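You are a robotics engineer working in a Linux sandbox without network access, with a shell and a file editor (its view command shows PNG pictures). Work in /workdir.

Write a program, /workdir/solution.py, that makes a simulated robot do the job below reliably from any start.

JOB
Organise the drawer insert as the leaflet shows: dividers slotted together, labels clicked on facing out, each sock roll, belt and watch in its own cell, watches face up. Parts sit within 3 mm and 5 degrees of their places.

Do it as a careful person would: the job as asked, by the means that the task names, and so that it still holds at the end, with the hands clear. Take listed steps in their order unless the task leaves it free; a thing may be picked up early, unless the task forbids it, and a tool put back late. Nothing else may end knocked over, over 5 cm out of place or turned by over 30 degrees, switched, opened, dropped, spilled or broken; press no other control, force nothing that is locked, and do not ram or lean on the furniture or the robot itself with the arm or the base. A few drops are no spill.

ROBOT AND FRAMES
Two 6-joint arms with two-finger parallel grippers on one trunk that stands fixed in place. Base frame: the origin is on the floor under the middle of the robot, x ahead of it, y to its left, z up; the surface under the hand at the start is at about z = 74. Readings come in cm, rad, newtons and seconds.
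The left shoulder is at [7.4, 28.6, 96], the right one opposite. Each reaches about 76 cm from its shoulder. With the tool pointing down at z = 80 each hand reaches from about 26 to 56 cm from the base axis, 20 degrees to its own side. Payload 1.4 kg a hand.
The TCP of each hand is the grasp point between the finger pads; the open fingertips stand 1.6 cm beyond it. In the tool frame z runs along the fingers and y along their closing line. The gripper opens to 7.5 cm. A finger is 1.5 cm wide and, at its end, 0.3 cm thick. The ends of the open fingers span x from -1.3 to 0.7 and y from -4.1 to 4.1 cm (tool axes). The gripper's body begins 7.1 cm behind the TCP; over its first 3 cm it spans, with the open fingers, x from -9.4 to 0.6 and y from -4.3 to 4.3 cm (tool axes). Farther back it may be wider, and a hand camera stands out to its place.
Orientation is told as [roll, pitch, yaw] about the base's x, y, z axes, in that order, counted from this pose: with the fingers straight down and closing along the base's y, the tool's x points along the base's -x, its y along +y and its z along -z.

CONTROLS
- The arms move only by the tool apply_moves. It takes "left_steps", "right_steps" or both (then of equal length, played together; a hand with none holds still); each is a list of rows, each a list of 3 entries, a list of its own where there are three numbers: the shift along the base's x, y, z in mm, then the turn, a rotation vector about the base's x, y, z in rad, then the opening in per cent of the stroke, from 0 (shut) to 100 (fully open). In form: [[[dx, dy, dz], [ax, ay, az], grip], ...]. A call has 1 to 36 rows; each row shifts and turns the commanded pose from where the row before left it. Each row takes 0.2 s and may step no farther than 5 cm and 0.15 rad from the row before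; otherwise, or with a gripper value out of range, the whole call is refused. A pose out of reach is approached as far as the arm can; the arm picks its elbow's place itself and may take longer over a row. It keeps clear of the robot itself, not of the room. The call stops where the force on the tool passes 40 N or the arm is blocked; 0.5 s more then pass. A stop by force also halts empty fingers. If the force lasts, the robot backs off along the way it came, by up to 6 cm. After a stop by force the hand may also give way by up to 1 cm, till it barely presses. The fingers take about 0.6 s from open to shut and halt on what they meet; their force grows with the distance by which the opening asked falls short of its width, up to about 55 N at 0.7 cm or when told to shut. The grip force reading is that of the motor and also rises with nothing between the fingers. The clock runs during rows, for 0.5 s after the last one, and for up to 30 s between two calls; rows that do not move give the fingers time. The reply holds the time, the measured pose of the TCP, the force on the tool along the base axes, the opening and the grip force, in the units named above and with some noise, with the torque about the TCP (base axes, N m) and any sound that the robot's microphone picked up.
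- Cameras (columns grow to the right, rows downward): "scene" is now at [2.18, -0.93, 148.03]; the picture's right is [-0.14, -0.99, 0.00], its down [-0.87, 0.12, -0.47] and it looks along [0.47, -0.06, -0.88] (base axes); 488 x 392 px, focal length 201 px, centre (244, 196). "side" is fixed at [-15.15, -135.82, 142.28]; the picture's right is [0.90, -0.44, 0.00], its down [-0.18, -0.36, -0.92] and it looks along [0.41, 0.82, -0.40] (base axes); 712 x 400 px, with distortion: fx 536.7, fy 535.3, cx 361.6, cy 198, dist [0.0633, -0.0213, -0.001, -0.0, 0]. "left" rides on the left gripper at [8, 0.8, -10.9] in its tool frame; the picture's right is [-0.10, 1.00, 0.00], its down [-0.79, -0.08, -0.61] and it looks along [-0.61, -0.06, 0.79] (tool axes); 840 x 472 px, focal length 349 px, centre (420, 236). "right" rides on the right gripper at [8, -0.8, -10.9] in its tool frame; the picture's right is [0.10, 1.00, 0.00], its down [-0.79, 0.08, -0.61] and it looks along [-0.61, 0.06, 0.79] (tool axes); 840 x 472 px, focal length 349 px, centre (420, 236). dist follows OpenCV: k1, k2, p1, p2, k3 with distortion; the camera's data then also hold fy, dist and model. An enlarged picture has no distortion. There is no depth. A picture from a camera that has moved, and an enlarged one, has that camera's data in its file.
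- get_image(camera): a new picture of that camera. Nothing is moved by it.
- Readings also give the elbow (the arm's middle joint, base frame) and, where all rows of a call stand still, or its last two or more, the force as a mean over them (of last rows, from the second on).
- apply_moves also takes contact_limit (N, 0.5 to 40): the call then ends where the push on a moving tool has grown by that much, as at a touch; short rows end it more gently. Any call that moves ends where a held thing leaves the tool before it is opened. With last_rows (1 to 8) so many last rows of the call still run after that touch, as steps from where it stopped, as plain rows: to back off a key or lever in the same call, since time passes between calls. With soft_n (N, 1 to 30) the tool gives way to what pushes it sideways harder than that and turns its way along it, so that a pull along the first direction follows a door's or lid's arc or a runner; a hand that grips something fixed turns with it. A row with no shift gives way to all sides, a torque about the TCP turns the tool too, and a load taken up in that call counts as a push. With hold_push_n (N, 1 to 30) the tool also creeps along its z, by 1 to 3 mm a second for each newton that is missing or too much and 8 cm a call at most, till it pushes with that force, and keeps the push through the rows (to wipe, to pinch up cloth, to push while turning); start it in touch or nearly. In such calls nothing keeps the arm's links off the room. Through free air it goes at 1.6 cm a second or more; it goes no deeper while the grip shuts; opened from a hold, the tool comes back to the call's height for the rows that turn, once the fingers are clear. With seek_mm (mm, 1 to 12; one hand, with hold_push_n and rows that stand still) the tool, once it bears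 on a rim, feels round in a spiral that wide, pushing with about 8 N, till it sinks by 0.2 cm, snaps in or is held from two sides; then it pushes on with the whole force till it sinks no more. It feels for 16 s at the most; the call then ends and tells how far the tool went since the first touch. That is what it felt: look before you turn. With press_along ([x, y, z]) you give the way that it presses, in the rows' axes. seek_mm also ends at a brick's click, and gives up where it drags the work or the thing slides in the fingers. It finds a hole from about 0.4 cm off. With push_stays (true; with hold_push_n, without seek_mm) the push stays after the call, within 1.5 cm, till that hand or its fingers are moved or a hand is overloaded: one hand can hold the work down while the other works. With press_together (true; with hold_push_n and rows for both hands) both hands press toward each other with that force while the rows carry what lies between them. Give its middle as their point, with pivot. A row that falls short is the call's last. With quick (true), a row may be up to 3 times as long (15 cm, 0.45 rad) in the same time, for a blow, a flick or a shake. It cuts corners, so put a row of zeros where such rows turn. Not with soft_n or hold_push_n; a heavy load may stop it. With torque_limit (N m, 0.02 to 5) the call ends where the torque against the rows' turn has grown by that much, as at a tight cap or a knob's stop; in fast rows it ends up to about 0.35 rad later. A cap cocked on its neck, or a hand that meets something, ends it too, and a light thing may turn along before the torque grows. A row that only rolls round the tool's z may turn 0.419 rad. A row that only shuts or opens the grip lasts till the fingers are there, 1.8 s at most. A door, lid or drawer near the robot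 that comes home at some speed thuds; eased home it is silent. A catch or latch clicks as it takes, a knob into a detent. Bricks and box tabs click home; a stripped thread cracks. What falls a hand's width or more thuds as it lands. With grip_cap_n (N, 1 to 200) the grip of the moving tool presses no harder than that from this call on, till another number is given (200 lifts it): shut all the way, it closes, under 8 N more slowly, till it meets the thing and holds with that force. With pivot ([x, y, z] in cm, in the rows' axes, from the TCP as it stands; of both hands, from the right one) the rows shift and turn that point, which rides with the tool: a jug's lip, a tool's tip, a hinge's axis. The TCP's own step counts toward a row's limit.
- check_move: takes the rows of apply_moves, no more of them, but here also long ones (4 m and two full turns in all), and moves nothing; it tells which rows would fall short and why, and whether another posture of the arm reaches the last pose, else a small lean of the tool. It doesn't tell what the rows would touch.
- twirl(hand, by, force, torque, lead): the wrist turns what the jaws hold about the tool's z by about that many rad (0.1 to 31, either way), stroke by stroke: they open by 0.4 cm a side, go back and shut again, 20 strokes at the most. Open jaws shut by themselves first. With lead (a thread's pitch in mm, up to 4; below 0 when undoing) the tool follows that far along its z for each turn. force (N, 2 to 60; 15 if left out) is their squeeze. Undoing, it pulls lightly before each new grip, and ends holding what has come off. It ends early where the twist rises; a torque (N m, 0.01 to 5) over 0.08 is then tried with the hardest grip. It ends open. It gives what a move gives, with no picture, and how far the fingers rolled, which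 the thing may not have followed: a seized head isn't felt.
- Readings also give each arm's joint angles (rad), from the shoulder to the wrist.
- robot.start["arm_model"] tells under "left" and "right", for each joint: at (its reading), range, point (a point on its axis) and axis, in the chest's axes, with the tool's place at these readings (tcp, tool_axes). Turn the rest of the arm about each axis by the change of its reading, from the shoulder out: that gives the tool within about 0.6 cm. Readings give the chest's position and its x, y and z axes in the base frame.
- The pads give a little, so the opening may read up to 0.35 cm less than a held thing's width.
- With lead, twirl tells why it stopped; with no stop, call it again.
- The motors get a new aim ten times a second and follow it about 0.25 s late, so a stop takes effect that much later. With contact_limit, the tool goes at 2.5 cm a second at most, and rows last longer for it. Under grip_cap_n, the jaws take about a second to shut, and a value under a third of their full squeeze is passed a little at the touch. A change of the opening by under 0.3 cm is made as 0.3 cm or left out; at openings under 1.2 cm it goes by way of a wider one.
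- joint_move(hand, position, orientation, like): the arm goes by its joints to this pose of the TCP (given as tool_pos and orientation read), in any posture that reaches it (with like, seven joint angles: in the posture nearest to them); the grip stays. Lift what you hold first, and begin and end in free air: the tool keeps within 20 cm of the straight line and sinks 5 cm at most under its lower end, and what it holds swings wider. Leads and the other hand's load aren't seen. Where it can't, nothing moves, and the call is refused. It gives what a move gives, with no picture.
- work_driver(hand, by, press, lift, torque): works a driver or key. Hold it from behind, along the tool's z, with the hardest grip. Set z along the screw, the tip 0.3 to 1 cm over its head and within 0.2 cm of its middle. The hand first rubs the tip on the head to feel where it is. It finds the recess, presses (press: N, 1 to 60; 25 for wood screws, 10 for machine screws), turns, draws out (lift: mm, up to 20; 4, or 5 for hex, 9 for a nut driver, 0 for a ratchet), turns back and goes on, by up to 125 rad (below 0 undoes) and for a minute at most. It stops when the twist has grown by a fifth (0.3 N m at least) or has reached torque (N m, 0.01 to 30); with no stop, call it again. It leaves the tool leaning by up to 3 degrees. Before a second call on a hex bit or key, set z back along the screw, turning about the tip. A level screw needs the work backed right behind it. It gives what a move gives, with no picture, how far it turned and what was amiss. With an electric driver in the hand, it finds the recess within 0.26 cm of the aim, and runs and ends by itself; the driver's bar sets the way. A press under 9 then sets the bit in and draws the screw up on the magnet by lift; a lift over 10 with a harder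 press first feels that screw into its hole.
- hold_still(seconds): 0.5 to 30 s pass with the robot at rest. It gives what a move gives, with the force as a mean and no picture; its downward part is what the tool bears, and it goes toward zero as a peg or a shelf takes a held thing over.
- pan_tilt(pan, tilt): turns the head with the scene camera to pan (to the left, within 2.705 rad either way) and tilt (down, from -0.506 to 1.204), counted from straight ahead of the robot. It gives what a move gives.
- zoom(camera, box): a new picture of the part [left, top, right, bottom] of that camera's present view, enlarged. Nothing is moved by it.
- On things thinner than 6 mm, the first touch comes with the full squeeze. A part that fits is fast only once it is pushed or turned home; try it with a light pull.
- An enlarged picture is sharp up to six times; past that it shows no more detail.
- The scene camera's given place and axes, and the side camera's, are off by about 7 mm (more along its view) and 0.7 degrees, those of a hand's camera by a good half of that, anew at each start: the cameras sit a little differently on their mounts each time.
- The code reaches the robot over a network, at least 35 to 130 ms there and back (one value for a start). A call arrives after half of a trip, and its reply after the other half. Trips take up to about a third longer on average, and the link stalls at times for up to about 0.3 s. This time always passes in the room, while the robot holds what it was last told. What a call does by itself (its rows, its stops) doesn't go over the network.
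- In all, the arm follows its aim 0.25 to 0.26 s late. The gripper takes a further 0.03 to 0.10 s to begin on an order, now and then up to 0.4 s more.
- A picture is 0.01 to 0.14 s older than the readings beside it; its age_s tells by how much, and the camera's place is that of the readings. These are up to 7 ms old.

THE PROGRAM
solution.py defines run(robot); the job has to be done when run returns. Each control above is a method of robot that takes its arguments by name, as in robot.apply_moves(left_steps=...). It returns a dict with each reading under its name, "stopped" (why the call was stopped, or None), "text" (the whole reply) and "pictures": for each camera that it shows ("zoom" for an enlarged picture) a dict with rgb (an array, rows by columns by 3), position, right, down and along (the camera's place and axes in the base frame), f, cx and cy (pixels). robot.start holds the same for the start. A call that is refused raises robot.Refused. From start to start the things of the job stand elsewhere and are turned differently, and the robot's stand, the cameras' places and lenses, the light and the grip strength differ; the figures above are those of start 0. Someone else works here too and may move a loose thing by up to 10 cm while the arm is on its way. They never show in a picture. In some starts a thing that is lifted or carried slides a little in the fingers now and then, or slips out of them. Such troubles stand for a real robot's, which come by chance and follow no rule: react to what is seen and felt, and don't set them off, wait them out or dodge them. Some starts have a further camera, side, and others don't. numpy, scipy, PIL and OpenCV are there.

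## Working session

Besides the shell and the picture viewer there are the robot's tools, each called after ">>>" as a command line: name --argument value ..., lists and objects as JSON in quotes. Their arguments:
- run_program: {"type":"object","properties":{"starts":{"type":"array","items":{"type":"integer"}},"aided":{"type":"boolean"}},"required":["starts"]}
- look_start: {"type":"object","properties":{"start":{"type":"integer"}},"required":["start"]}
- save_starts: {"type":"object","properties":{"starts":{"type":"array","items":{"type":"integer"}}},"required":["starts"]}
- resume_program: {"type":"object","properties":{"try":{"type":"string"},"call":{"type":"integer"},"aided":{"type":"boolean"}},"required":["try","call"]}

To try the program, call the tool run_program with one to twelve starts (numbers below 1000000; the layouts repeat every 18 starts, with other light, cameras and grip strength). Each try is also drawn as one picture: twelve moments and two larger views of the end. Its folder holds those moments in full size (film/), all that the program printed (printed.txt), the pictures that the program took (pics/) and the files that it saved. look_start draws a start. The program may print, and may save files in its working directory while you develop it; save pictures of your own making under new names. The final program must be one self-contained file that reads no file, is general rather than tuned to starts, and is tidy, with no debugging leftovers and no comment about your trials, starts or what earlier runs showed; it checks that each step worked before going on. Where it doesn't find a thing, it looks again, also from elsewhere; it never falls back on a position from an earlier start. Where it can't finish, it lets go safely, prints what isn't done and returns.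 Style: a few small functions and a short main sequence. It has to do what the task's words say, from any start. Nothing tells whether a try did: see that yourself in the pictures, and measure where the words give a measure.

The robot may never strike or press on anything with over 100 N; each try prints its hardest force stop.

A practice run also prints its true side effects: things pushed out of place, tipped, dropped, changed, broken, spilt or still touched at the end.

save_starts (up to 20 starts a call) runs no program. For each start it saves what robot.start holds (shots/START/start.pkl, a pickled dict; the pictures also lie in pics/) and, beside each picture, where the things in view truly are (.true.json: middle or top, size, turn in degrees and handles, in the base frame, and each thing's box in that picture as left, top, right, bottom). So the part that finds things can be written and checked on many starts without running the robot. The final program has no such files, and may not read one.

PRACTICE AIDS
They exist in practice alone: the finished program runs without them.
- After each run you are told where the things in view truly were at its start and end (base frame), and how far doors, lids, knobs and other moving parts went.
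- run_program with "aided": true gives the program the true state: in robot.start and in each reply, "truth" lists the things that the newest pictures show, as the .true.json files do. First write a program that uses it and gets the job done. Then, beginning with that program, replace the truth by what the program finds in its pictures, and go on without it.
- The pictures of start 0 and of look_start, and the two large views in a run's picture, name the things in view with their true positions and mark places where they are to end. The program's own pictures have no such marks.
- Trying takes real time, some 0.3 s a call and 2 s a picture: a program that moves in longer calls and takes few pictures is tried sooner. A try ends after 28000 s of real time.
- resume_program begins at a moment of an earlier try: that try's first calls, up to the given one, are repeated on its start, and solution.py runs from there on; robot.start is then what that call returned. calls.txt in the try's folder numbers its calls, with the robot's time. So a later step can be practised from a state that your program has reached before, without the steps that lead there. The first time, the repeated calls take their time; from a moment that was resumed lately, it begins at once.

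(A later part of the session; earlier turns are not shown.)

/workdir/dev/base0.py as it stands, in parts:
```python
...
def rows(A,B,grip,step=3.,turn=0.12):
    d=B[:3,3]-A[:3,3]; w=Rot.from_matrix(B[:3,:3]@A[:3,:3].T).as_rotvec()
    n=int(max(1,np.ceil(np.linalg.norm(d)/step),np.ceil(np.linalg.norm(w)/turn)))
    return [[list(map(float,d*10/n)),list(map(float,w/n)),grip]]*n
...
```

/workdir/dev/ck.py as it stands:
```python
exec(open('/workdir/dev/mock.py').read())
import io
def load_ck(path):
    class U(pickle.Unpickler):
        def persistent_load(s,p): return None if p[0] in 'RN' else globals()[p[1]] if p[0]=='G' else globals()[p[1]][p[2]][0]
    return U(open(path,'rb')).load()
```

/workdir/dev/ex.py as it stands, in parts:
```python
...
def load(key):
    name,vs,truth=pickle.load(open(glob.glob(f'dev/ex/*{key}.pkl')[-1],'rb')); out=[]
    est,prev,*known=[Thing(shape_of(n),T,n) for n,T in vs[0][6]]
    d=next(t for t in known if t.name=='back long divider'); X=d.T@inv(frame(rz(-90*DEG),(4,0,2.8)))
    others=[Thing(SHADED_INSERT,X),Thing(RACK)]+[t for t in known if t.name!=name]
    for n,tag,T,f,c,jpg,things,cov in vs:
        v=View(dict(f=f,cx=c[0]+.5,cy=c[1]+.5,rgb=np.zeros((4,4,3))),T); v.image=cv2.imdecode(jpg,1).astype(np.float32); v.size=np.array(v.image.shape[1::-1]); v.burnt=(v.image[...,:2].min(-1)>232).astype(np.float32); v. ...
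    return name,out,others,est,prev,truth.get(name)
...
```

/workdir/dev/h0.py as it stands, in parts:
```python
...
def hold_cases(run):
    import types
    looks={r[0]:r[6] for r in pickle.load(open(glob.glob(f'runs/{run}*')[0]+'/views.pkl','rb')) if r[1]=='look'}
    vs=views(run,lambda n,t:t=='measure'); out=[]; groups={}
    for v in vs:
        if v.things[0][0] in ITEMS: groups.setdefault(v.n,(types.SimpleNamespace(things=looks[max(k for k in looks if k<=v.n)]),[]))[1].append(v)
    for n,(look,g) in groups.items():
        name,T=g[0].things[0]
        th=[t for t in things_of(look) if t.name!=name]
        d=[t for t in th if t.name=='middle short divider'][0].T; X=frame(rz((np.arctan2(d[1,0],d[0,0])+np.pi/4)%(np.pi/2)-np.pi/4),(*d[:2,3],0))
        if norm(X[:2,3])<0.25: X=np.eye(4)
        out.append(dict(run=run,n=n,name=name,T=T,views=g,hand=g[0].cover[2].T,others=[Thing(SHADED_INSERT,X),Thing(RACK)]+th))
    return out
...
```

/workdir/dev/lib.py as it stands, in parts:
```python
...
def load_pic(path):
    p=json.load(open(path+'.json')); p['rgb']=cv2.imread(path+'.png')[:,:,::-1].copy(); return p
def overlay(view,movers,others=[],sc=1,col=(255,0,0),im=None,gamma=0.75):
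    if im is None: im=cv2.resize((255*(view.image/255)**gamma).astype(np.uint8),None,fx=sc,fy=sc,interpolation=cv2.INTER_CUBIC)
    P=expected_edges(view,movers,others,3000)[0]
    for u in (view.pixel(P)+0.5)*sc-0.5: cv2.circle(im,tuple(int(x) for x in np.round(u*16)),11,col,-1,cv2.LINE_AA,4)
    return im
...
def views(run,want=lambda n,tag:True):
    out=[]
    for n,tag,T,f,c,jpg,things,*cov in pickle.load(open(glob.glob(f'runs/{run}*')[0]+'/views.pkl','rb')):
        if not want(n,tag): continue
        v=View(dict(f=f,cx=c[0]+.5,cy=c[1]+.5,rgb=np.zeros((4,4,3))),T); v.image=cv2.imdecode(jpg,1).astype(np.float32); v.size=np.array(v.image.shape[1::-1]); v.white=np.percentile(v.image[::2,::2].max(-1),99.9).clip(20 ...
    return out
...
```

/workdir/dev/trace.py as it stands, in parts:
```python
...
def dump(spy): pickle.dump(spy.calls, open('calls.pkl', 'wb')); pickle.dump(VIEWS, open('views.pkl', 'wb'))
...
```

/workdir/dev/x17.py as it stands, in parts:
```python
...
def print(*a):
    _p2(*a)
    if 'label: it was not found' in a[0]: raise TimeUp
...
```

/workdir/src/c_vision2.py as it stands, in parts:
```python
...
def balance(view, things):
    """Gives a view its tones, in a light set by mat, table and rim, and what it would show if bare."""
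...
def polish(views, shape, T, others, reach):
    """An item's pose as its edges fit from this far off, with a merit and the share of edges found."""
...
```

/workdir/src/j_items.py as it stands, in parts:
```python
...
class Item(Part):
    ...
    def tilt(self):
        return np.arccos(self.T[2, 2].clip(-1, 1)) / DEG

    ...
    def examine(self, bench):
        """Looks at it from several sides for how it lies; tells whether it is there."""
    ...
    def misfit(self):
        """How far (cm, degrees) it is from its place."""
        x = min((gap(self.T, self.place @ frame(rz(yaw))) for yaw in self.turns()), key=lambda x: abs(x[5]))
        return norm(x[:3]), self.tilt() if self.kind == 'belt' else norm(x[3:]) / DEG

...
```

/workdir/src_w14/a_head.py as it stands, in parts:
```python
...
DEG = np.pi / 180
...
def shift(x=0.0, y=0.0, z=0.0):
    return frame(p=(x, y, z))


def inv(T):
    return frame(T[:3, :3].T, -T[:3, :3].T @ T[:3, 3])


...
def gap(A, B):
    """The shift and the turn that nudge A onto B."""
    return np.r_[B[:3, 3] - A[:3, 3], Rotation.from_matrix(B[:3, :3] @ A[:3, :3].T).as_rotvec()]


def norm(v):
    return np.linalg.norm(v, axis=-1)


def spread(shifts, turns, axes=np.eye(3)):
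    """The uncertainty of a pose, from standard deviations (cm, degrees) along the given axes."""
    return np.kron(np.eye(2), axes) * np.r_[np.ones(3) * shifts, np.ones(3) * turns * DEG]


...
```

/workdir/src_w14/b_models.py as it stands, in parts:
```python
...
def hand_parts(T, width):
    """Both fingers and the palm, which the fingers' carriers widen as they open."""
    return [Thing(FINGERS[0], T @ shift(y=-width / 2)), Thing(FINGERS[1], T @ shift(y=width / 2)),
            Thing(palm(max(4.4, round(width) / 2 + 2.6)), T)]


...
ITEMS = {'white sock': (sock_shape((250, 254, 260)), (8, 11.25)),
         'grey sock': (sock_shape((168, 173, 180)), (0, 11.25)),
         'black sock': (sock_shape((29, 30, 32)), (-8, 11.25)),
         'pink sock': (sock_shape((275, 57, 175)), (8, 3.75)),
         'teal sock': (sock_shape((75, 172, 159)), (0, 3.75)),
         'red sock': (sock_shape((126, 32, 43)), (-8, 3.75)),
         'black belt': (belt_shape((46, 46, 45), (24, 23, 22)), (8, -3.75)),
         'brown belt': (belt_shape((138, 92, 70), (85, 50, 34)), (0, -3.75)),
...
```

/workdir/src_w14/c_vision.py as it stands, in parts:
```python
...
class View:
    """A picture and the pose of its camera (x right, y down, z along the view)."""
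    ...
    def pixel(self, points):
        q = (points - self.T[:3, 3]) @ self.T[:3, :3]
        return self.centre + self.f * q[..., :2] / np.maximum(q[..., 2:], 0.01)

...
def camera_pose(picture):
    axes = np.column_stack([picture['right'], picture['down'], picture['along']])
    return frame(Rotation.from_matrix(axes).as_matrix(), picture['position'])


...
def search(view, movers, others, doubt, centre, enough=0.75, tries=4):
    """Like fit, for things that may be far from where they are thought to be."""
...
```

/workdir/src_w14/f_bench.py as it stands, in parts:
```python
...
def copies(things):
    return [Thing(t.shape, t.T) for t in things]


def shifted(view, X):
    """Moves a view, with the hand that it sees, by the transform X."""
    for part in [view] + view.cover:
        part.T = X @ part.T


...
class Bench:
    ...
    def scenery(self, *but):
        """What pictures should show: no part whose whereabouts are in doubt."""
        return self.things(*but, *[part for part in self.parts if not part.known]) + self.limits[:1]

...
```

```bash
cd /workdir && sed -n 105,146p src/c_vision.py; sed -n 105,163p src/c_vision2.py; cat > dev/s1.py <<'E'
exec(open('/workdir/dev/ck.py').read())
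b=load_ck(glob.glob('runs/050_start179/ck_*_black_sock.pkl')[0])
sock=b.items[2]; sock.known=False
for i in b.items[3:]: i.T=None; i.known=False
base=shift(-45.5,3.95,-74.8)
V={}
for n in (802,806,809,825,827,829,850,852,854,868,870,872,889,891,893):
    p=load_pic(f'runs/054_start197/pics/{n}_left'); v=View(p,base@camera_pose(p))
    v.cover=hand_parts(v.T@inv(b.left.calibration.mount),7.5)
    marks=b.kit+b.dividers; kit=copies(marks)
    s=search(v,kit,b.scenery(*marks),spread(1.2,3),v.T[:3,3],0.6,8)[0]
    shifted(v,b.insert.T@inv(kit[0].T)); v=b.balance(v); V[n]=v; print(n,round(s,2),flush=True)
pickle.dump(V,open('dev/s1.pkl','wb'))
E
timeout 550 python dev/s1.py
```

```text
    g = g @ view.T[:3, :3].T
    return np.c_[g, np.cross(points - centre, g)]


def fit(views, movers, others, doubt, centre=None):
    """Moves things as one body, within the doubt, till their edges meet those in the pictures.

    Returns the share of the expected edges that were found, and the information on the pose.
    """
    start = [t.T for t in movers]
    centre = start[0][:3, 3] if centre is None else centre
    x, share, info = np.zeros(6), 0.0, np.zeros((6, 6))
    for stage in (2.5, 1.2, 0.5, 0.0):
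        seen = []
        for view in views:
            points, normal, contrast = expected_edges(view, movers, others)
            if len(points) > 5:
                blur = np.median(norm(pixel_rates(view, points, normal, centre) @ doubt))
                reach = round(np.clip(stage * blur, 2, 2 + 4 * stage))
                seen.append((view, apply(start[0] @ inv(movers[0].T), points), normal, reach,
                             *measure_edges(view, points, normal, contrast, reach)))
        if not seen:
            break
        for _ in range(4):
            move = nudge(np.eye(4), doubt @ x, centre)
            info, pull, found = np.zeros((6, 6)), np.zeros(6), np.zeros(2)
            for view, points, normal, reach, edge, clear in seen:
                points = apply(move, points)
                miss = ((edge - view.pixel(points)) * normal).sum(1)
                J = pixel_rates(view, points, normal, apply(move, centre))
                w = clear / (1 + (miss / (0.3 * reach)) ** 2) * min(1, 60 / len(miss)) / 0.4 ** 2
                info, pull = info + (J.T * w) @ J, pull + J.T @ (w * miss)
                hit = clear * (abs(miss) < 1.2)
                blind = np.prod([sample(view.burnt, view.pixel(points) + s * normal) for s in (-3, 3)], 0)
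                found += hit.sum(), np.maximum(hit, 1 - 0.7 * blind).sum()
            x += np.linalg.solve(doubt.T @ info @ doubt + np.eye(6), doubt.T @ pull - x)
        share = found[0] / found[1]
        for thing, T in zip(movers, start):
            thing.T = nudge(T, doubt @ x, centre)
    return share, info


            bare = np.minimum(bare, unlike(found, tones(colour) - (0.15, 0, 0), 0.45) + 2)
        terms = unlike(found, expected[k], shading[k]), np.where(known[:, 0] > 2.5, bare, 2.5), 1
        sums += np.array([np.bincount(k[0], weight * term, len(R)) for term in terms])
    return sums / 85 / len(views)


def relief(things, point):
    """A function that tells how high these things stand at places around a point."""
    view = View({'f': 2000, 'cx': 70, 'cy': 70, 'rgb': np.zeros((140, 140, 3))}, frame(DOWN, (*point[:2], 300)))
    depth = cast(view, things, mesh(range(140), range(140)))[0]
    heights = np.maximum(300 - depth, TABLE_Z).reshape(140, 140).astype(np.float32)
    return lambda xy: sample(heights, view.pixel(np.insert(xy, 2, 4, axis=-1)).round())


def colour_fit(views, thing):
    """How unlike a thing the views are where it lies, and how much less unlike than bare."""
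    own, bare, area = resemblance(views, thing.shape, thing.T[None, :3, :3], thing.middle()[None])[:, 0]
    return (own + 0.05) / (area + 0.01), bare - own


def polish(views, shape, T, others, reach):
    """An item's pose as its edges fit from this far off, with a merit and the share of edges found."""
    leans = abs(T[2, :3]).max() < 0.997
    trial, free = Thing(shape, T), 0.15 + leans
    if reach:
        match(views, [trial], others, spread([reach, reach, 0.3 * free], [8 * free, 8 * free, 14]), trial.middle())
    share = fit(views, [trial], others, spread([0.2, 0.2, 0.2 * free], [5 * free, 5 * free, 5]), trial.middle())[0]
    misfit, gain = colour_fit(views, trial)
    share -= 0.5 * max(0, abs(clearance([trial], others)) - 0.2) + 0.2 * max(0, misfit - 4)
    return Fit(share + 0.07 * gain - 0.06 * leans - 0.03 * (trial.T[2, 2] < 0.9), share, trial.T)


def fit_item(views, shape, sides, point, others):
    """The best pose of an item near a point, where it lies flat or leaning on any of these sides."""
    fits, centred, heights = [], shift(*-Thing(shape).middle()), relief(others, point)

    def resting(R, xy):
        body = skin(shape)[0] @ R.transpose(0, 2, 1)
        return R, np.c_[xy, (heights(xy[:, None] + 0.88 * body[..., :2]) - body[..., 2]).max(1)]

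    def poses(X):
        tilt, yaw = [Rotation.from_rotvec(X[:, 2:] * k) for k in ((lean, lean, 0), (0, 0, 1.6))]
        return resting((tilt * yaw).as_matrix() @ side, point[:2] + 1.5 * X[:, :2])

    def score(X):
        R, middles = poses(X)
        own, bare, _ = resemblance(views, shape, R, middles)
        return bare - own - 0.1 * middles[:, 2] - 0.02 * norm(X[:, :2]) ** 2

    def consider(turns, middles, reaches):
        fits.extend(polish(views, shape, frame(R, middle) @ centred, others, reach)
                    for R, middle in zip(turns, middles) for reach in reaches)
        return max(fits, key=lambda f: f.merit)

    for lean, side in itertools.product((0, 0.35), sides):
        T = consider(*poses(anneal(score, 5, 140)[None]), (0, 0.4, 0.4)).T @ inv(centred)
    consider([T[:3, :3] @ ry(k * 90 * DEG) for k in range(4)], [T[:3, 3]] * 4, (0, 0.3))
    return consider(*resting(np.array([rz(k * 30 * DEG) for k in range(6)]), np.tile(T[:2, 3], (6, 1))), (0.7,))

802 0.75
806 0.6
809 0.69
825 0.79
827 0.68
829 0.63
850 0.77
852 0.68
854 0.62
868 0.76
870 0.65
872 0.64
889 0.78
891 0.68
893 0.65
```

```bash
cd /workdir && cat > dev/s2.py <<'E'
exec(open('/workdir/dev/ck.py').read())
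b=load_ck(glob.glob('runs/050_start179/ck_*_black_sock.pkl')[0])
sock=b.items[2]; sock.known=False
for i in b.items[3:]: i.T=None; i.known=False
V=pickle.load(open('dev/s1.pkl','rb')); N=sorted(V); sock.T=sock.place.copy(); rows=[]
for k in range(5):
    vs=[V[n] for n in N[3*k:3*k+3]]
    b.inspect=lambda *a:vs
    print('---',N[3*k]); sock.examine(b); print('T',sock.T[:3,3],sock.misfit(),sock.tilt())
    for dx in (-.9,-.6,-.3,0,.3,.6):
        f=polish(vs,sock.shape,shift(dx)@sock.place,b.scenery(sock),0); print('    from',dx,np.array(f[:2]),f.T[:3,3],(gap(sock.place,f.T)[3:]/DEG).round())
    row=[]
    for v in vs:
        c=v.pixel(sock.place[:3,3]+[0,0,3]).astype(int)
        for im in (overlay(v,[sock],b.scenery(sock),2,gamma=.5),):
            im=np.pad(im,((200,200),(200,200),(0,0))); row.append(im[2*c[1]+50:2*c[1]+350,2*c[0]+40:2*c[0]+360])
    rows.append(np.vstack(row))
cv2.imwrite('dev/t.png',np.hstack(rows)[:,:,::-1])
E
timeout 550 python dev/s2.py
```

```text
--- 802Traceback (most recent call last):
  File "/workdir/dev/s2.py", line 9, in <module>
    print('---',N[3*k]); sock.examine(b); print('T',sock.T[:3,3],sock.misfit(),sock.tilt())
                         ~~~~~~~~~~~~^^^
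  File "/workdir/src/j_items.py", line 126, in examine
    log('  examined', bench.robot.n, self.name, np.array(best[:2]), apply(best.T, self.centre), 'up %.2f' % best.T[2, 2])
                      ^^^^^^^^^^^^^
AttributeError: 'NoneType' object has no attribute 'n'
```

View /workdir/dev/t.png

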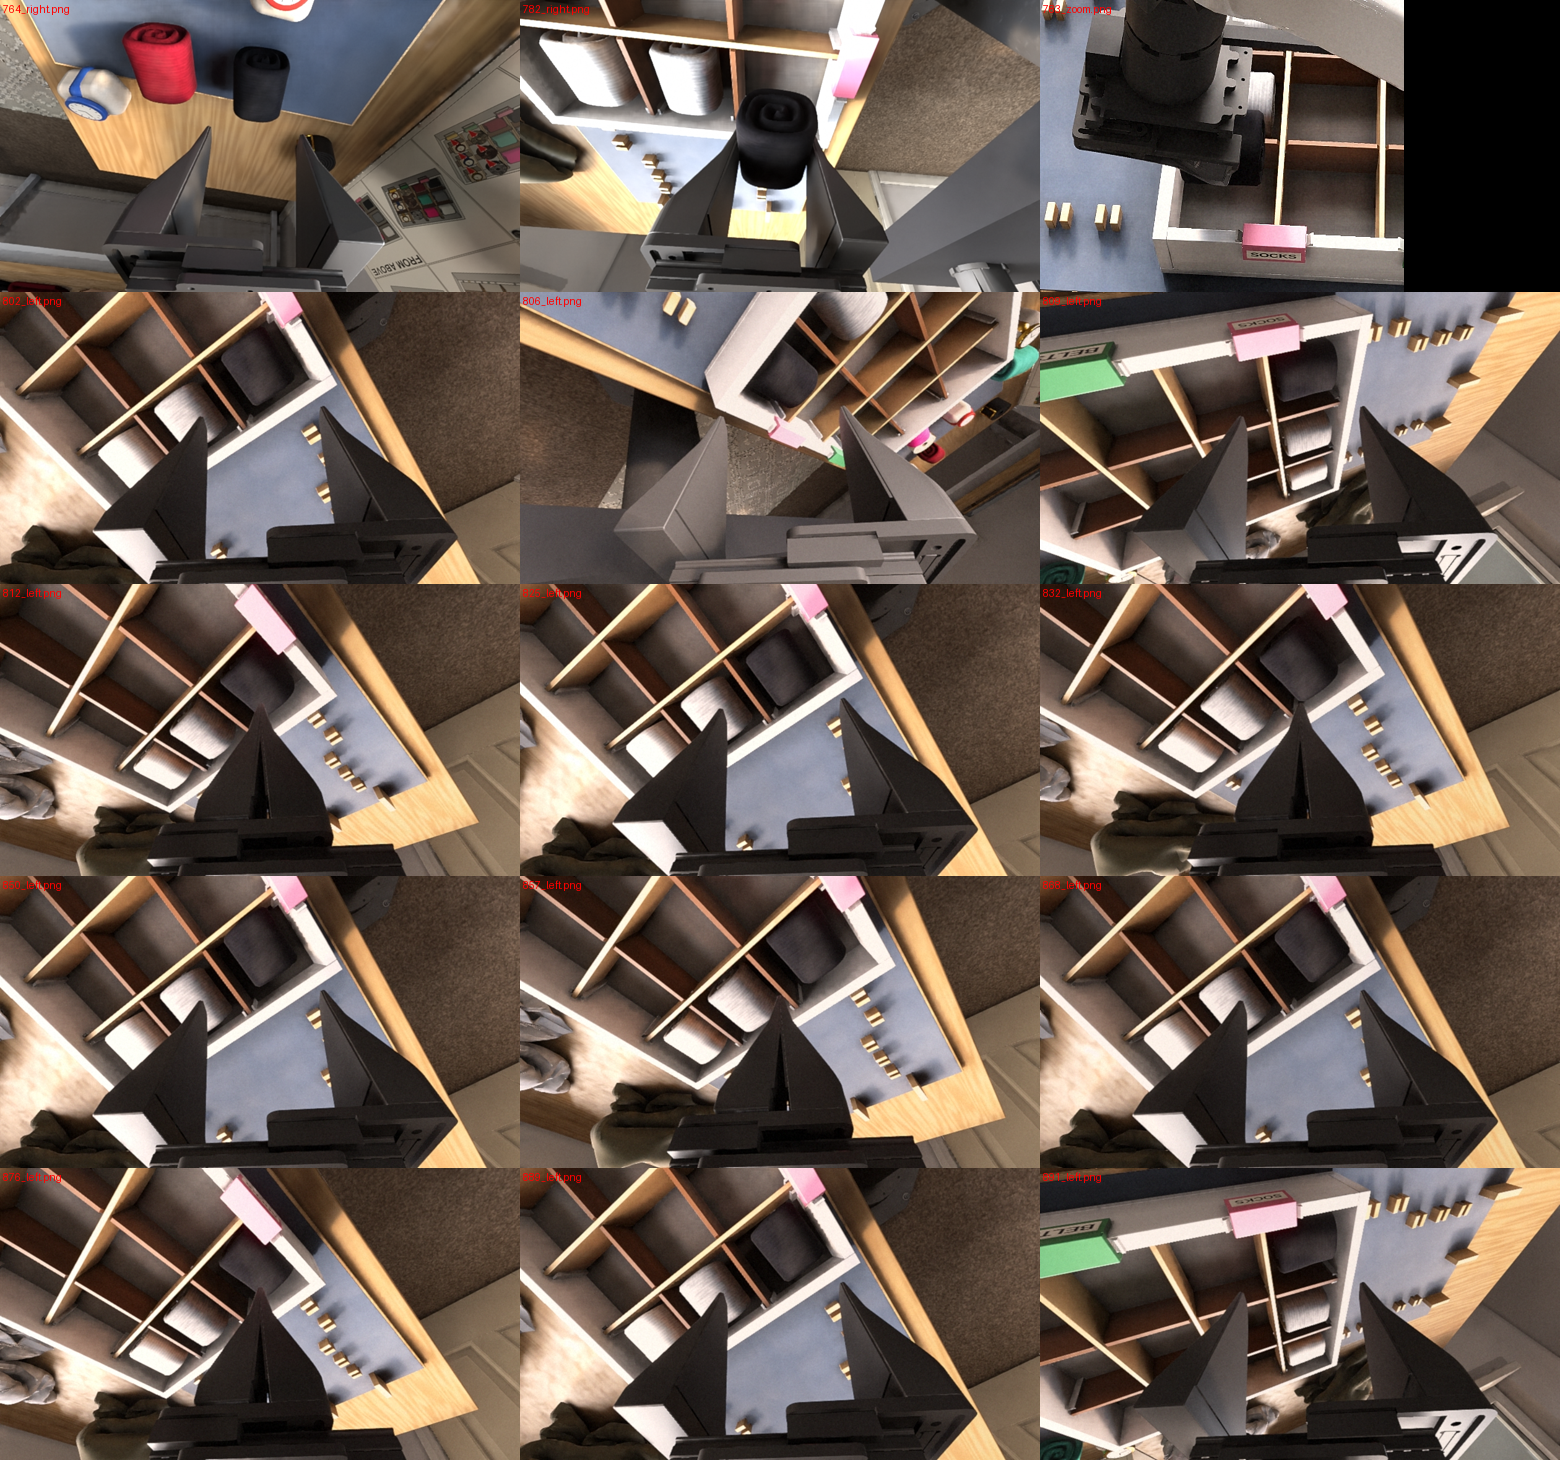

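```bash
cd /workdir && sed -i 's/^sock=b.items\[2\]/import types; b.robot=types.SimpleNamespace(n=0); sock=b.items[2]/' dev/s2.py && timeout 550 python dev/s2.py
```

```text
--- 802
T [-8.25 11.1   0.8 ] (np.float64(0.2864413691445513), np.float64(0.36244562119352586)) 0.0
    from -0.9 [0.37 0.38] [-8.94 10.9   0.85] [-1. -1.  7.]
    from -0.6 [0.51 0.49] [-8.36 11.01  0.82] [-1. -2.  2.]
    from -0.3 [0.55 0.52] [-8.34 11.04  0.75] [-0.  1. -1.]
    from 0 [0.52 0.49] [-8.24 11.05  0.74] [-0. -0. -2.]
    from 0.3 [0.44 0.41] [-7.95 11.    0.89] [-1. -1. -1.]
    from 0.6 [0.41 0.4 ] [-7.6  11.08  0.93] [ 0. -0. -1.]
--- 825
T [-6.38 12.41  3.15] (np.float64(3.0785910908444896), np.float64(94.94118110421772)) 43.42478599867678
    from -0.9 [0.25 0.29] [-8.83 11.29  0.81] [-1. -0.  2.]
    from -0.6 [0.23 0.26] [-8.63 11.21  0.77] [-1. -0.  2.]
    from -0.3 [0.41 0.41] [-8.08 11.14  0.96] [-1. -1.  2.]
    from 0 [0.5  0.48] [-7.99 11.14  0.89] [-3. -2. -2.]
    from 0.3 [0.71 0.67] [-7.91 11.61  0.7 ] [1. 3. 1.]
    from 0.6 [0.44 0.39] [-7.63 11.36  0.88] [-2.  1. -1.]
--- 850
T [-8.04 11.06  0.97] (np.float64(0.2571743799441832), np.float64(7.5878438729449424)) 7.558546502880525
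    from -0.9 [0.35 0.35] [-8.64 10.91  0.87] [-3. -1.  4.]
    from -0.6 [0.4  0.39] [-8.53 11.05  0.89] [-2. -1.  1.]
    from -0.3 [0.39 0.38] [-8.57 10.98  0.92] [-1.  0.  1.]
    from 0 [0.28 0.24] [-8.13 11.07  0.88] [ 1. -0. -7.]
    from 0.3 [0.39 0.35] [-7.9  11.12  0.95] [2. 1. 4.]
    from 0.6 [0.38 0.34] [-7.85 11.16  0.91] [2. 1. 5.]
--- 868
T [-9.43 11.03  0.8 ] (np.float64(1.4482509110302255), np.float64(4.530716060869476)) 0.0
    from -0.9 [0.4  0.38] [-8.94 11.05  0.76] [-1.  0.  1.]
    from -0.6 [0.3  0.29] [-8.69 11.1   0.74] [0. 0. 2.]
    from -0.3 [0.37 0.37] [-8.5  11.11  0.88] [ 1. -1.  2.]
    from 0 [0.3  0.33] [-8.13 11.19  0.83] [1. 0. 2.]
    from 0.3 [0.25 0.3 ] [-7.86 11.14  0.86] [-1. -0.  0.]
    from 0.6 [0.17 0.23] [-7.68 10.99  0.91] [-1.  0.  4.]
--- 889
T [-9.21 11.23  0.72] (np.float64(1.210925132345414), np.float64(9.018074710142683)) 7.802899946115496
    from -0.9 [0.62 0.61] [-8.97 11.25  0.74] [ 0. -0.  5.]
    from -0.6 [0.55 0.53] [-8.82 11.23  0.72] [ 0.  1. -0.]
    from -0.3 [0.43 0.41] [-8.57 11.24  0.8 ] [ 1. -0. -1.]
    from 0 [0.32 0.32] [-8.17 11.16  0.89] [ 0. -0. -2.]
    from 0.3 [0.41 0.41] [-7.86 11.19  0.84] [-1.  0. -0.]
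    from 0.6 [0.31 0.33] [-7.68 10.97  0.95] [-2. -0.  3.]
```

View /workdir/dev/t.png

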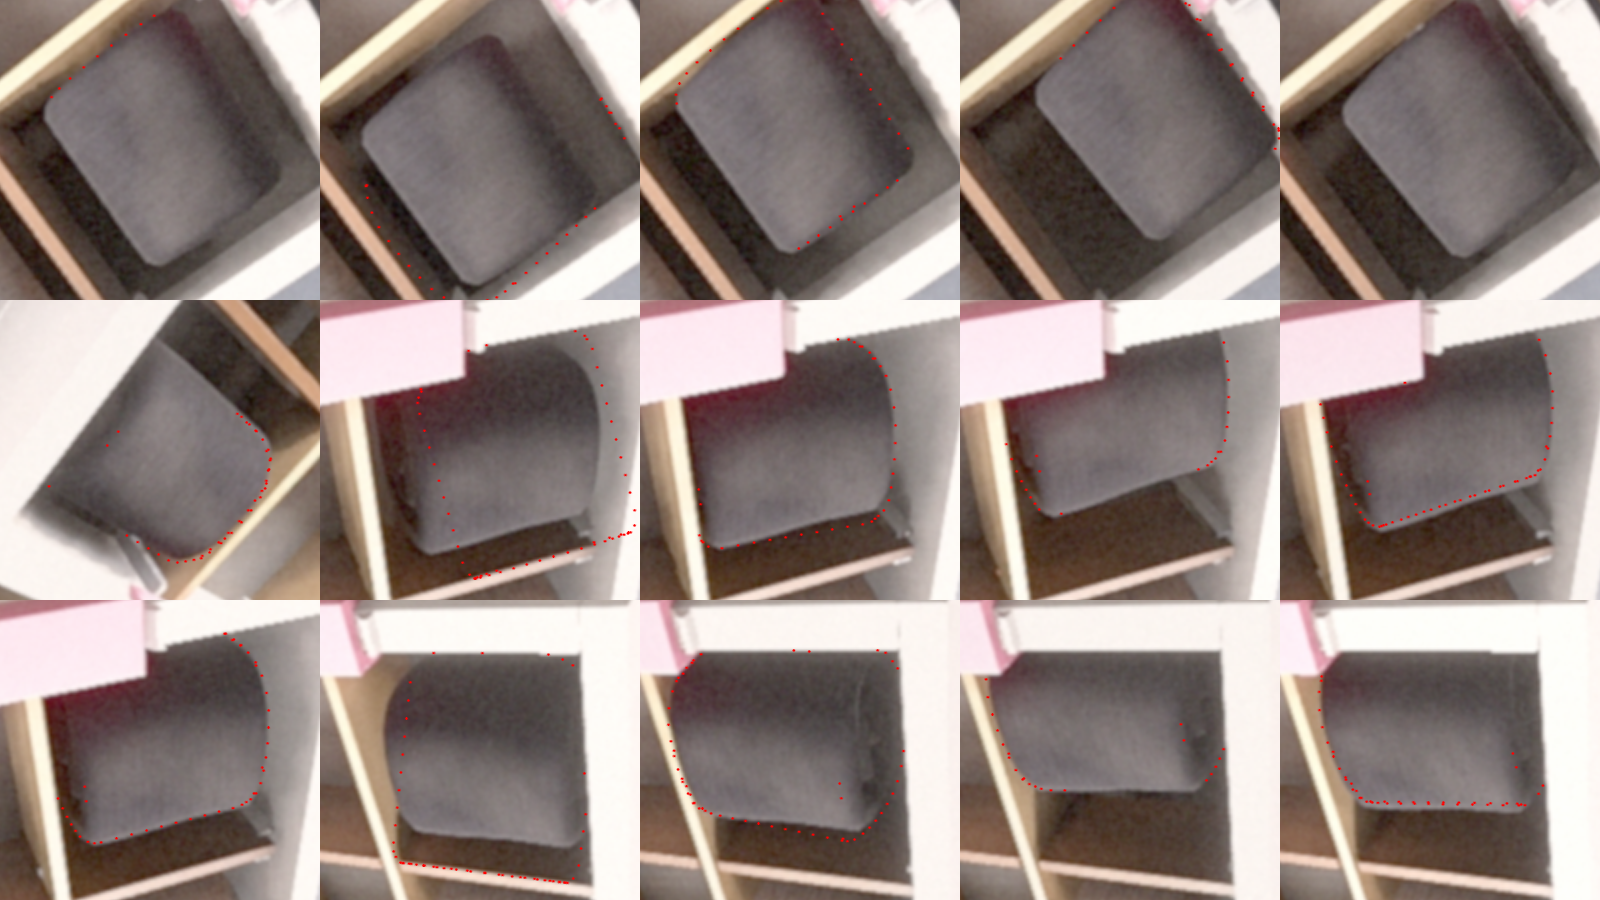

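```bash
cd /workdir && sed -n 1,104p src/c_vision.py; sed -n 147,178p src/c_vision.py; sed -n 1,38p src/c_vision2.py; sed -n 73,109p src/c_vision2.py; grep -n "SHADED_INSERT\|black sock\|DUSK" src/*.py
```

```text
# ---------------------------------------------------------------- fitting models to pictures

class View:
    """A picture and the pose of its camera (x right, y down, z along the view)."""

    def __init__(self, picture, T):
        self.T, self.f = T, picture['f']
        self.centre = np.array([picture['cx'], picture['cy']]) - 0.5
        self.image = cv2.GaussianBlur(picture['rgb'].astype(np.float32), (0, 0), 0.7)
        self.size = np.array(self.image.shape[1::-1])
        self.white = np.percentile(self.image[::2, ::2].max(-1), 99.9).clip(205, 250)   # where highlights clip
        self.burnt = (self.image[..., :2].min(-1) > 0.93 * self.white).astype(np.float32)
        self.cover = []

    def pixel(self, points):
        q = (points - self.T[:3, 3]) @ self.T[:3, :3]
        return self.centre + self.f * q[..., :2] / np.maximum(q[..., 2:], 0.01)

    def ray(self, uv):
        return np.insert((uv - self.centre) / self.f, 2, 1, axis=-1) @ self.T[:3, :3].T

    def shows(self, uv, margin=3):
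        return ((uv > margin) & (uv < self.size - 1 - margin)).all(-1)


def camera_pose(picture):
    axes = np.column_stack([picture['right'], picture['down'], picture['along']])
    return frame(Rotation.from_matrix(axes).as_matrix(), picture['position'])


def sample(image, uv):
    """The image's values at an array of pixel positions."""
    flat = uv.reshape(-1, 2).astype(np.float32)
    grid = np.resize(flat, (len(flat) // 1024 + 1, 1024, 2))
    out = cv2.remap(image, grid, None, cv2.INTER_LINEAR, borderMode=cv2.BORDER_REPLICATE)
    return out.reshape(grid.size // 2, -1)[:len(flat)].reshape(uv.shape[:-1] + image.shape[2:])


def cast(view, things, uv, cover=True):
    """For each pixel the depth, the expected log colour and the index of the thing it shows."""
    depth, colour, index = np.full(len(uv), np.inf), np.zeros((len(uv), 3)), np.full(len(uv), -1)
    rays = view.ray(uv)
    for i, thing in enumerate(things + view.cover * cover):
        eye = apply(inv(thing.T), view.T[:3, 3]).astype(np.float32)
        local = (rays @ thing.T[:3, :3]).T.astype(np.float32)
        for faces, (corners, paint) in zip(thing.shape.faces, thing.shape.solids):
            outline = view.pixel(apply(thing.T, corners))
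            low, high = outline.min(0), outline.max(0)
            if (high < 0).any() or (low > view.size).any():
                continue
            k = np.flatnonzero((uv[:, 0] >= low[0]) & (uv[:, 0] <= high[0])
                               & (uv[:, 1] >= low[1]) & (uv[:, 1] <= high[1]))
            slope = faces[:, :3] @ local[:, k] + 1e-12
            t = -(faces[:, :3] @ eye + faces[:, 3])[:, None] / slope
            entry = np.where(slope < 0, t, -np.inf)
            near = entry.max(0)
            hit = (near > 0) & (near < np.where(slope > 0, t, np.inf).min(0)) & (near < depth[k])
            up = faces[entry[:, hit].argmax(0), :3] @ thing.T[2, :3]
            k = k[hit]
            depth[k], index[k] = near[hit], i
            colour[k] = np.outer(0.58 + 0.42 * np.maximum(up, -0.3), paint)
    return depth, np.log(colour + 12), index


def expected_edges(view, movers, others, most=900):
    """Visible edge points of the movers, with their normals in the picture and their contrasts."""
    points = np.vstack([apply(t.T, t.shape.points) for t in movers])
    dirs = np.vstack([t.shape.dirs @ t.T[:3, :3].T for t in movers])
    sharp = np.concatenate([t.shape.sharp for t in movers])
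    keep = np.flatnonzero(view.shows(view.pixel(points)))
    keep = RNG.permutation(keep)[:4 * most]
    depth = (points[keep] - view.T[:3, 3]) @ view.T[:3, 2]
    keep = keep[cast(view, movers + others, view.pixel(points[keep]))[0] > depth - 0.04]
    points, uv = points[keep], view.pixel(points[keep])
    along = view.pixel(points + 0.01 * dirs[keep]) - uv
    normal = along[:, ::-1] * [1, -1] / (norm(along)[:, None] + 1e-9)
    _, colour, index = cast(view, movers + others, np.vstack([uv + 1.2 * normal, uv - 1.2 * normal]))
    contrast, (near, far) = colour[:len(uv)] - colour[len(uv):], index.reshape(2, -1)
    real = (sharp[keep] | (near != far)) & (near >= 0) & (far >= 0)
    keep = np.flatnonzero(real & (norm(contrast) > 0.3))[:most]
    return points[keep], normal[keep], contrast[keep] / norm(contrast[keep])[:, None]


def measure_edges(view, points, normal, contrast, reach):
    """Where the picture has such an edge within reach pixels of each point, and how clearly."""
    uv, steps = view.pixel(points), np.arange(-reach - 1.5, reach + 1.6, 0.5)
    line = uv[:, None] + steps[:, None] * normal[:, None]
    side = normal[:, None, ::-1] * [1, -1]
    profile = sum(sample(view.image, line + s * side) for s in (-1.3, 0, 1.3)) / 3
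    level = cv2.blur(profile, (9, 1)) if len(uv) else profile
    slope = ((profile[:, 2:] - profile[:, :-2]) / (level.mean(1, keepdims=True) + 12)
             * contrast[:, None]).sum(2)
    peak = (slope[:, 1:-1] >= slope[:, :-2]) & (slope[:, 1:-1] > slope[:, 2:])
    score = peak * np.sqrt(slope[:, 1:-1].clip(0, 0.5)) * np.exp(-(steps[2:-2] / reach) ** 2)
    i, k = np.arange(len(uv)), score.argmax(1) + 1
    a, b, c = slope[i, k - 1], slope[i, k], slope[i, k + 1]
    offset = steps[k + 1] + 0.25 * np.clip((a - c) / np.minimum(a - 2 * b + c, -1e-6), -1, 1)
    return uv + offset[:, None] * normal, np.clip((b - 0.025) / 0.07, 0, 1) * (score.max(1) > 0)


def pixel_rates(view, points, normal, centre):
    """How fast each point moves along its normal in the picture as its thing is nudged."""
    q = (points - view.T[:3, 3]) @ view.T[:3, :3]
    g = np.c_[normal, -(normal * q[:, :2]).sum(1) / q[:, 2]] * view.f / q[:, 2:]
def anneal(score, size, count=500, rounds=8):
    """The vector, of about unit spread, with the best score; score rates many at once."""
    X = RNG.normal(size=(4 * count, size))
    for k in range(rounds):
        best = X[np.argsort(0.0015 * (X ** 2).sum(1) - score(X))[:count // 20]]
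        a, b, c = best[RNG.integers(len(best), size=(3, count))]
        X = np.vstack([best, a + 0.5 * (b - c) + RNG.normal(size=a.shape) * 0.3 * 0.65 ** k])
    return best[0]


def match(views, movers, others, doubt, centre):
    """Moves things as one body, from far off, till their edges lie near those in the pictures."""
    for flank, part in ((9, 1.0), (4, 0.3)):
        seen = [(view, np.log(cv2.GaussianBlur(view.image, (0, 0), flank / 2) + 12),
                 *expected_edges(view, movers, others, 300 // len(views))) for view in views]
        seen = [entry for entry in seen if len(entry[2]) >= 20]
        if not seen:
            return

        def score(X):
            x, steps = X @ doubt.T * part, []
            R = Rotation.from_rotvec(x[:, 3:]).as_matrix().transpose(0, 2, 1)
            for view, image, points, normal, contrast in seen:
                uv = view.pixel((points - centre) @ R + centre + x[:, None, :3])
                step = sample(image, uv + flank / 2 * normal) - sample(image, uv - flank / 2 * normal)
                steps.append(np.einsum('ijk,jk->ij', step, contrast))
            return np.tanh(np.hstack(steps) / 0.4).mean(1)

        x = doubt @ anneal(score, 6) * part
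        for thing in movers:
            thing.T = nudge(thing.T, x, centre)

# ---------------------------------------------------------------- finding things by their colours

Fit = namedtuple('Fit', 'merit share T')


def tones(colour):
    """Log brightness, log red over green and log blue over green."""
    return np.log(np.add(colour, 12.0)) @ np.array([[1, 3, 0], [1, -3, -3], [1, 0, 3]]) / 3


def mesh(xs, ys):
    return np.stack(np.meshgrid(xs, ys), -1).reshape(-1, 2).astype(float)


def balance(view, things):
    """Gives a view its tones, in a light set by mat, table and rim, and what it would show if bare."""
    uv = mesh(*[np.arange(0, n, 4) for n in view.size])
    depth, colour, _ = cast(view, things, uv)
    paint = np.exp(colour) - 12
    x, _, z = (view.T[:3, 3] + view.ray(uv) * depth.clip(0, 200)[:, None]).T
    mat, wood, white = [norm(paint - c) < 1 for c in (MAT, WOOD, WHITE)]
    plain = mat | wood & (x < 23) | white & (abs(z - RIM_Z) < 0.05)
    image = view.image + 0.014 * (view.image - 185).clip(0) ** 2      # undoes the highlights' fading
    gain = np.median(paint[plain] / (sample(image, uv[plain]) + 1), 0) if plain.sum() > 30 else 1
    view.tones = tones(np.minimum(image * gain, 330)).astype(np.float32)
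    paint[norm(paint - DUSK) < 1] *= 2.5                              # an empty cell's floor is lighter
    level = (view.T[2, 3] - TABLE_Z) / np.maximum(-view.ray(uv)[:, 2], 0.05)
    known = np.c_[tones(paint), np.minimum(depth, level)]
    view.known = known.reshape(-1, (view.size[0] + 3) // 4, 4).astype(np.float32)
    return view


def unlike(found, expected, shading):
    """How badly tones go with the expected ones, whose brightness is only known so well."""
    miss = found - expected
    return np.minimum((miss[..., 0] / shading) ** 2 + (miss[..., 1:] ** 2).sum(-1)
                      / (0.09 + 0.2 * norm(expected[..., 1:])) ** 2, 9)


@functools.lru_cache(None)
def skin(shape):
    """Points spread evenly over a shape's outside, from its middle, with their normals and colours."""
    rows = []
    for corners, colour in shape.solids:
        hull = ConvexHull(corners)
        a, b, c = corners[hull.simplices].transpose(1, 0, 2)
        areas = np.cumsum(norm(np.cross(b - a, c - a)) / 2)
        k = np.searchsorted(areas, np.arange(0.15, areas[-1], 0.3))
        points = (RNG.dirichlet((1, 1, 1), len(k)).T[..., None] * (a[k], b[k], c[k])).sum(0)
        rows.append(np.c_[points, hull.equations[k, :3], np.tile(colour, (len(k), 1))])
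    rows = np.vstack(rows)
    rows = rows[Thing(shape).distance(rows[:, :3] + 0.005 * rows[:, 3:6]) > 0]
    return rows[:, :3] - Thing(shape).middle(), rows[:, 3:6], rows[:, 6:]


def resemblance(views, shape, R, middles):
    """For a shape in each of these poses: how unlike it the views are, how unlike bare, and its area."""
    points, normals, colours = skin(shape)
    points, normals = points @ R.transpose(0, 2, 1) + middles[:, None], normals @ R.transpose(0, 2, 1)
    expected = tones(colours * (0.58 + 0.42 * np.maximum(normals[..., 2:], -0.3)))
    shading, sums = np.where(normals[..., 2] > 0.7, 0.35, 0.7), 0
    for view in views:
        sight = view.T[:3, 3] - points
        weight = (normals * sight).sum(-1) / norm(sight)
        k = np.nonzero(weight > 0.1)
        uv = view.pixel(points[k])
        found, known = sample(view.tones, uv), sample(view.known, np.round(uv / 4))
        weight = weight[k] * (-sight[k] @ view.T[:3, 2] < known[:, 3] + 0.3) * view.shows(uv, 0)
        bare = np.minimum(unlike(found, known[:, :3], np.where(found[:, 0] < known[:, 0], 1.1, 0.4)), 5)
        for colour in (MAT, WOOD):
            bare = np.minimum(bare, unlike(found, tones(colour) - (0.15, 0, 0), 0.45) + 2)
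        terms = unlike(found, expected[k], shading[k]), np.where(known[:, 0] > 2.5, bare, 2.5), 1
        sums += np.array([np.bincount(k[0], weight * term, len(R)) for term in terms])
    return sums / 85 / len(views)

src/b_models.py:6:CUSHION, DUSK = (195, 186, 174), (26, 26, 26)
src/b_models.py:63:SHADED_INSERT = Shape(insert_solids(DUSK))                # as it looks around the things in its cells
src/b_models.py:135:         'black sock': (sock_shape((29, 30, 32)), (-8, 11.25)),
src/c_vision2.py:26:    paint[norm(paint - DUSK) < 1] *= 2.5                              # an empty cell's floor is lighter
src/z_main.py:52:    bench.insert.shape = SHADED_INSERT
```

```bash
cd /workdir && cp -r src src_w15 && sed -n 130,148p src/b_models.py; cat dev/sub.py; grep -n "expected_edges\|measure_edges" src/*.py; cat > dev/s3.py <<'E'
exec(open('/workdir/dev/ck.py').read())
out=[]
for d in sorted(glob.glob('runs/04[0-9]_*')+glob.glob('runs/05[01]_*')):
    if not os.path.exists(d+'/views.pkl') or not glob.glob(d+'/ck_*_back_long*'): continue
    try: raw=pickle.load(open(d+'/views.pkl','rb'))
    except Exception: continue
    for name in ('black sock','black belt'):
        ck=glob.glob(d+'/ck_*_'+name.replace(' ','_')+'.pkl')
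        G={}
        for r in raw:
            if r[1]=='examine '+name and norm(r[6][0][1][:2,3]-ITEMS[name][1])<2.5: G.setdefault(r[0],[]).append(r)
        if ck: out+=[(d,ck[0],name,n,g) for n,g in G.items()]
pickle.dump(out,open('dev/s3.pkl','wb')); print(len(out),sum(o[2]=='black sock' for o in out))
E
timeout 500 python dev/s3.py
```

```text
LABELS = {'pink label': (label_shape((225, 138, 170)), 7.5),
          'green label': (label_shape((86, 150, 106)), -3.75),
          'yellow label': (label_shape((228, 200, 80)), -11.25)}
ITEMS = {'white sock': (sock_shape((250, 254, 260)), (8, 11.25)),
         'grey sock': (sock_shape((168, 173, 180)), (0, 11.25)),
         'black sock': (sock_shape((29, 30, 32)), (-8, 11.25)),
         'pink sock': (sock_shape((275, 57, 175)), (8, 3.75)),
         'teal sock': (sock_shape((75, 172, 159)), (0, 3.75)),
         'red sock': (sock_shape((126, 32, 43)), (-8, 3.75)),
         'black belt': (belt_shape((46, 46, 45), (24, 23, 22)), (8, -3.75)),
         'brown belt': (belt_shape((138, 92, 70), (85, 50, 34)), (0, -3.75)),
         'cream belt': (belt_shape((265, 258, 232), (170, 160, 142)), (-8, -3.75)),
         'gold watch': (watch_shape((175, 140, 62)), (8, -11.25)),
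         'blue watch': (watch_shape((70, 112, 190)), (0, -11.25)),
         'red watch': (watch_shape((175, 68, 66)), (-8, -11.25))}
def _p(f): return f if '.' in f else '/workdir/src/%s.py'%f
def sub(f,*pairs):
    f=_p(f); s=open(f).read()
    for a,b in zip(pairs[::2],pairs[1::2]):
        assert s.count(a)==1,(f,a,s.count(a)); s=s.replace(a,b)
    open(f,'w').write(s)
def between(f,a,b,new):
    f=_p(f); s=open(f).read(); i=s.index(a); j=s.index(b,i) if b else len(s); open(f,'w').write(s[:i]+new+s[j:])
src/c_vision.py:65:def expected_edges(view, movers, others, most=900):
src/c_vision.py:84:def measure_edges(view, points, normal, contrast, reach):
src/c_vision.py:120:            points, normal, contrast = expected_edges(view, movers, others)
src/c_vision.py:125:                             *measure_edges(view, points, normal, contrast, reach)))
src/c_vision.py:161:                 *expected_edges(view, movers, others, 300 // len(views))) for view in views]
119 60
```

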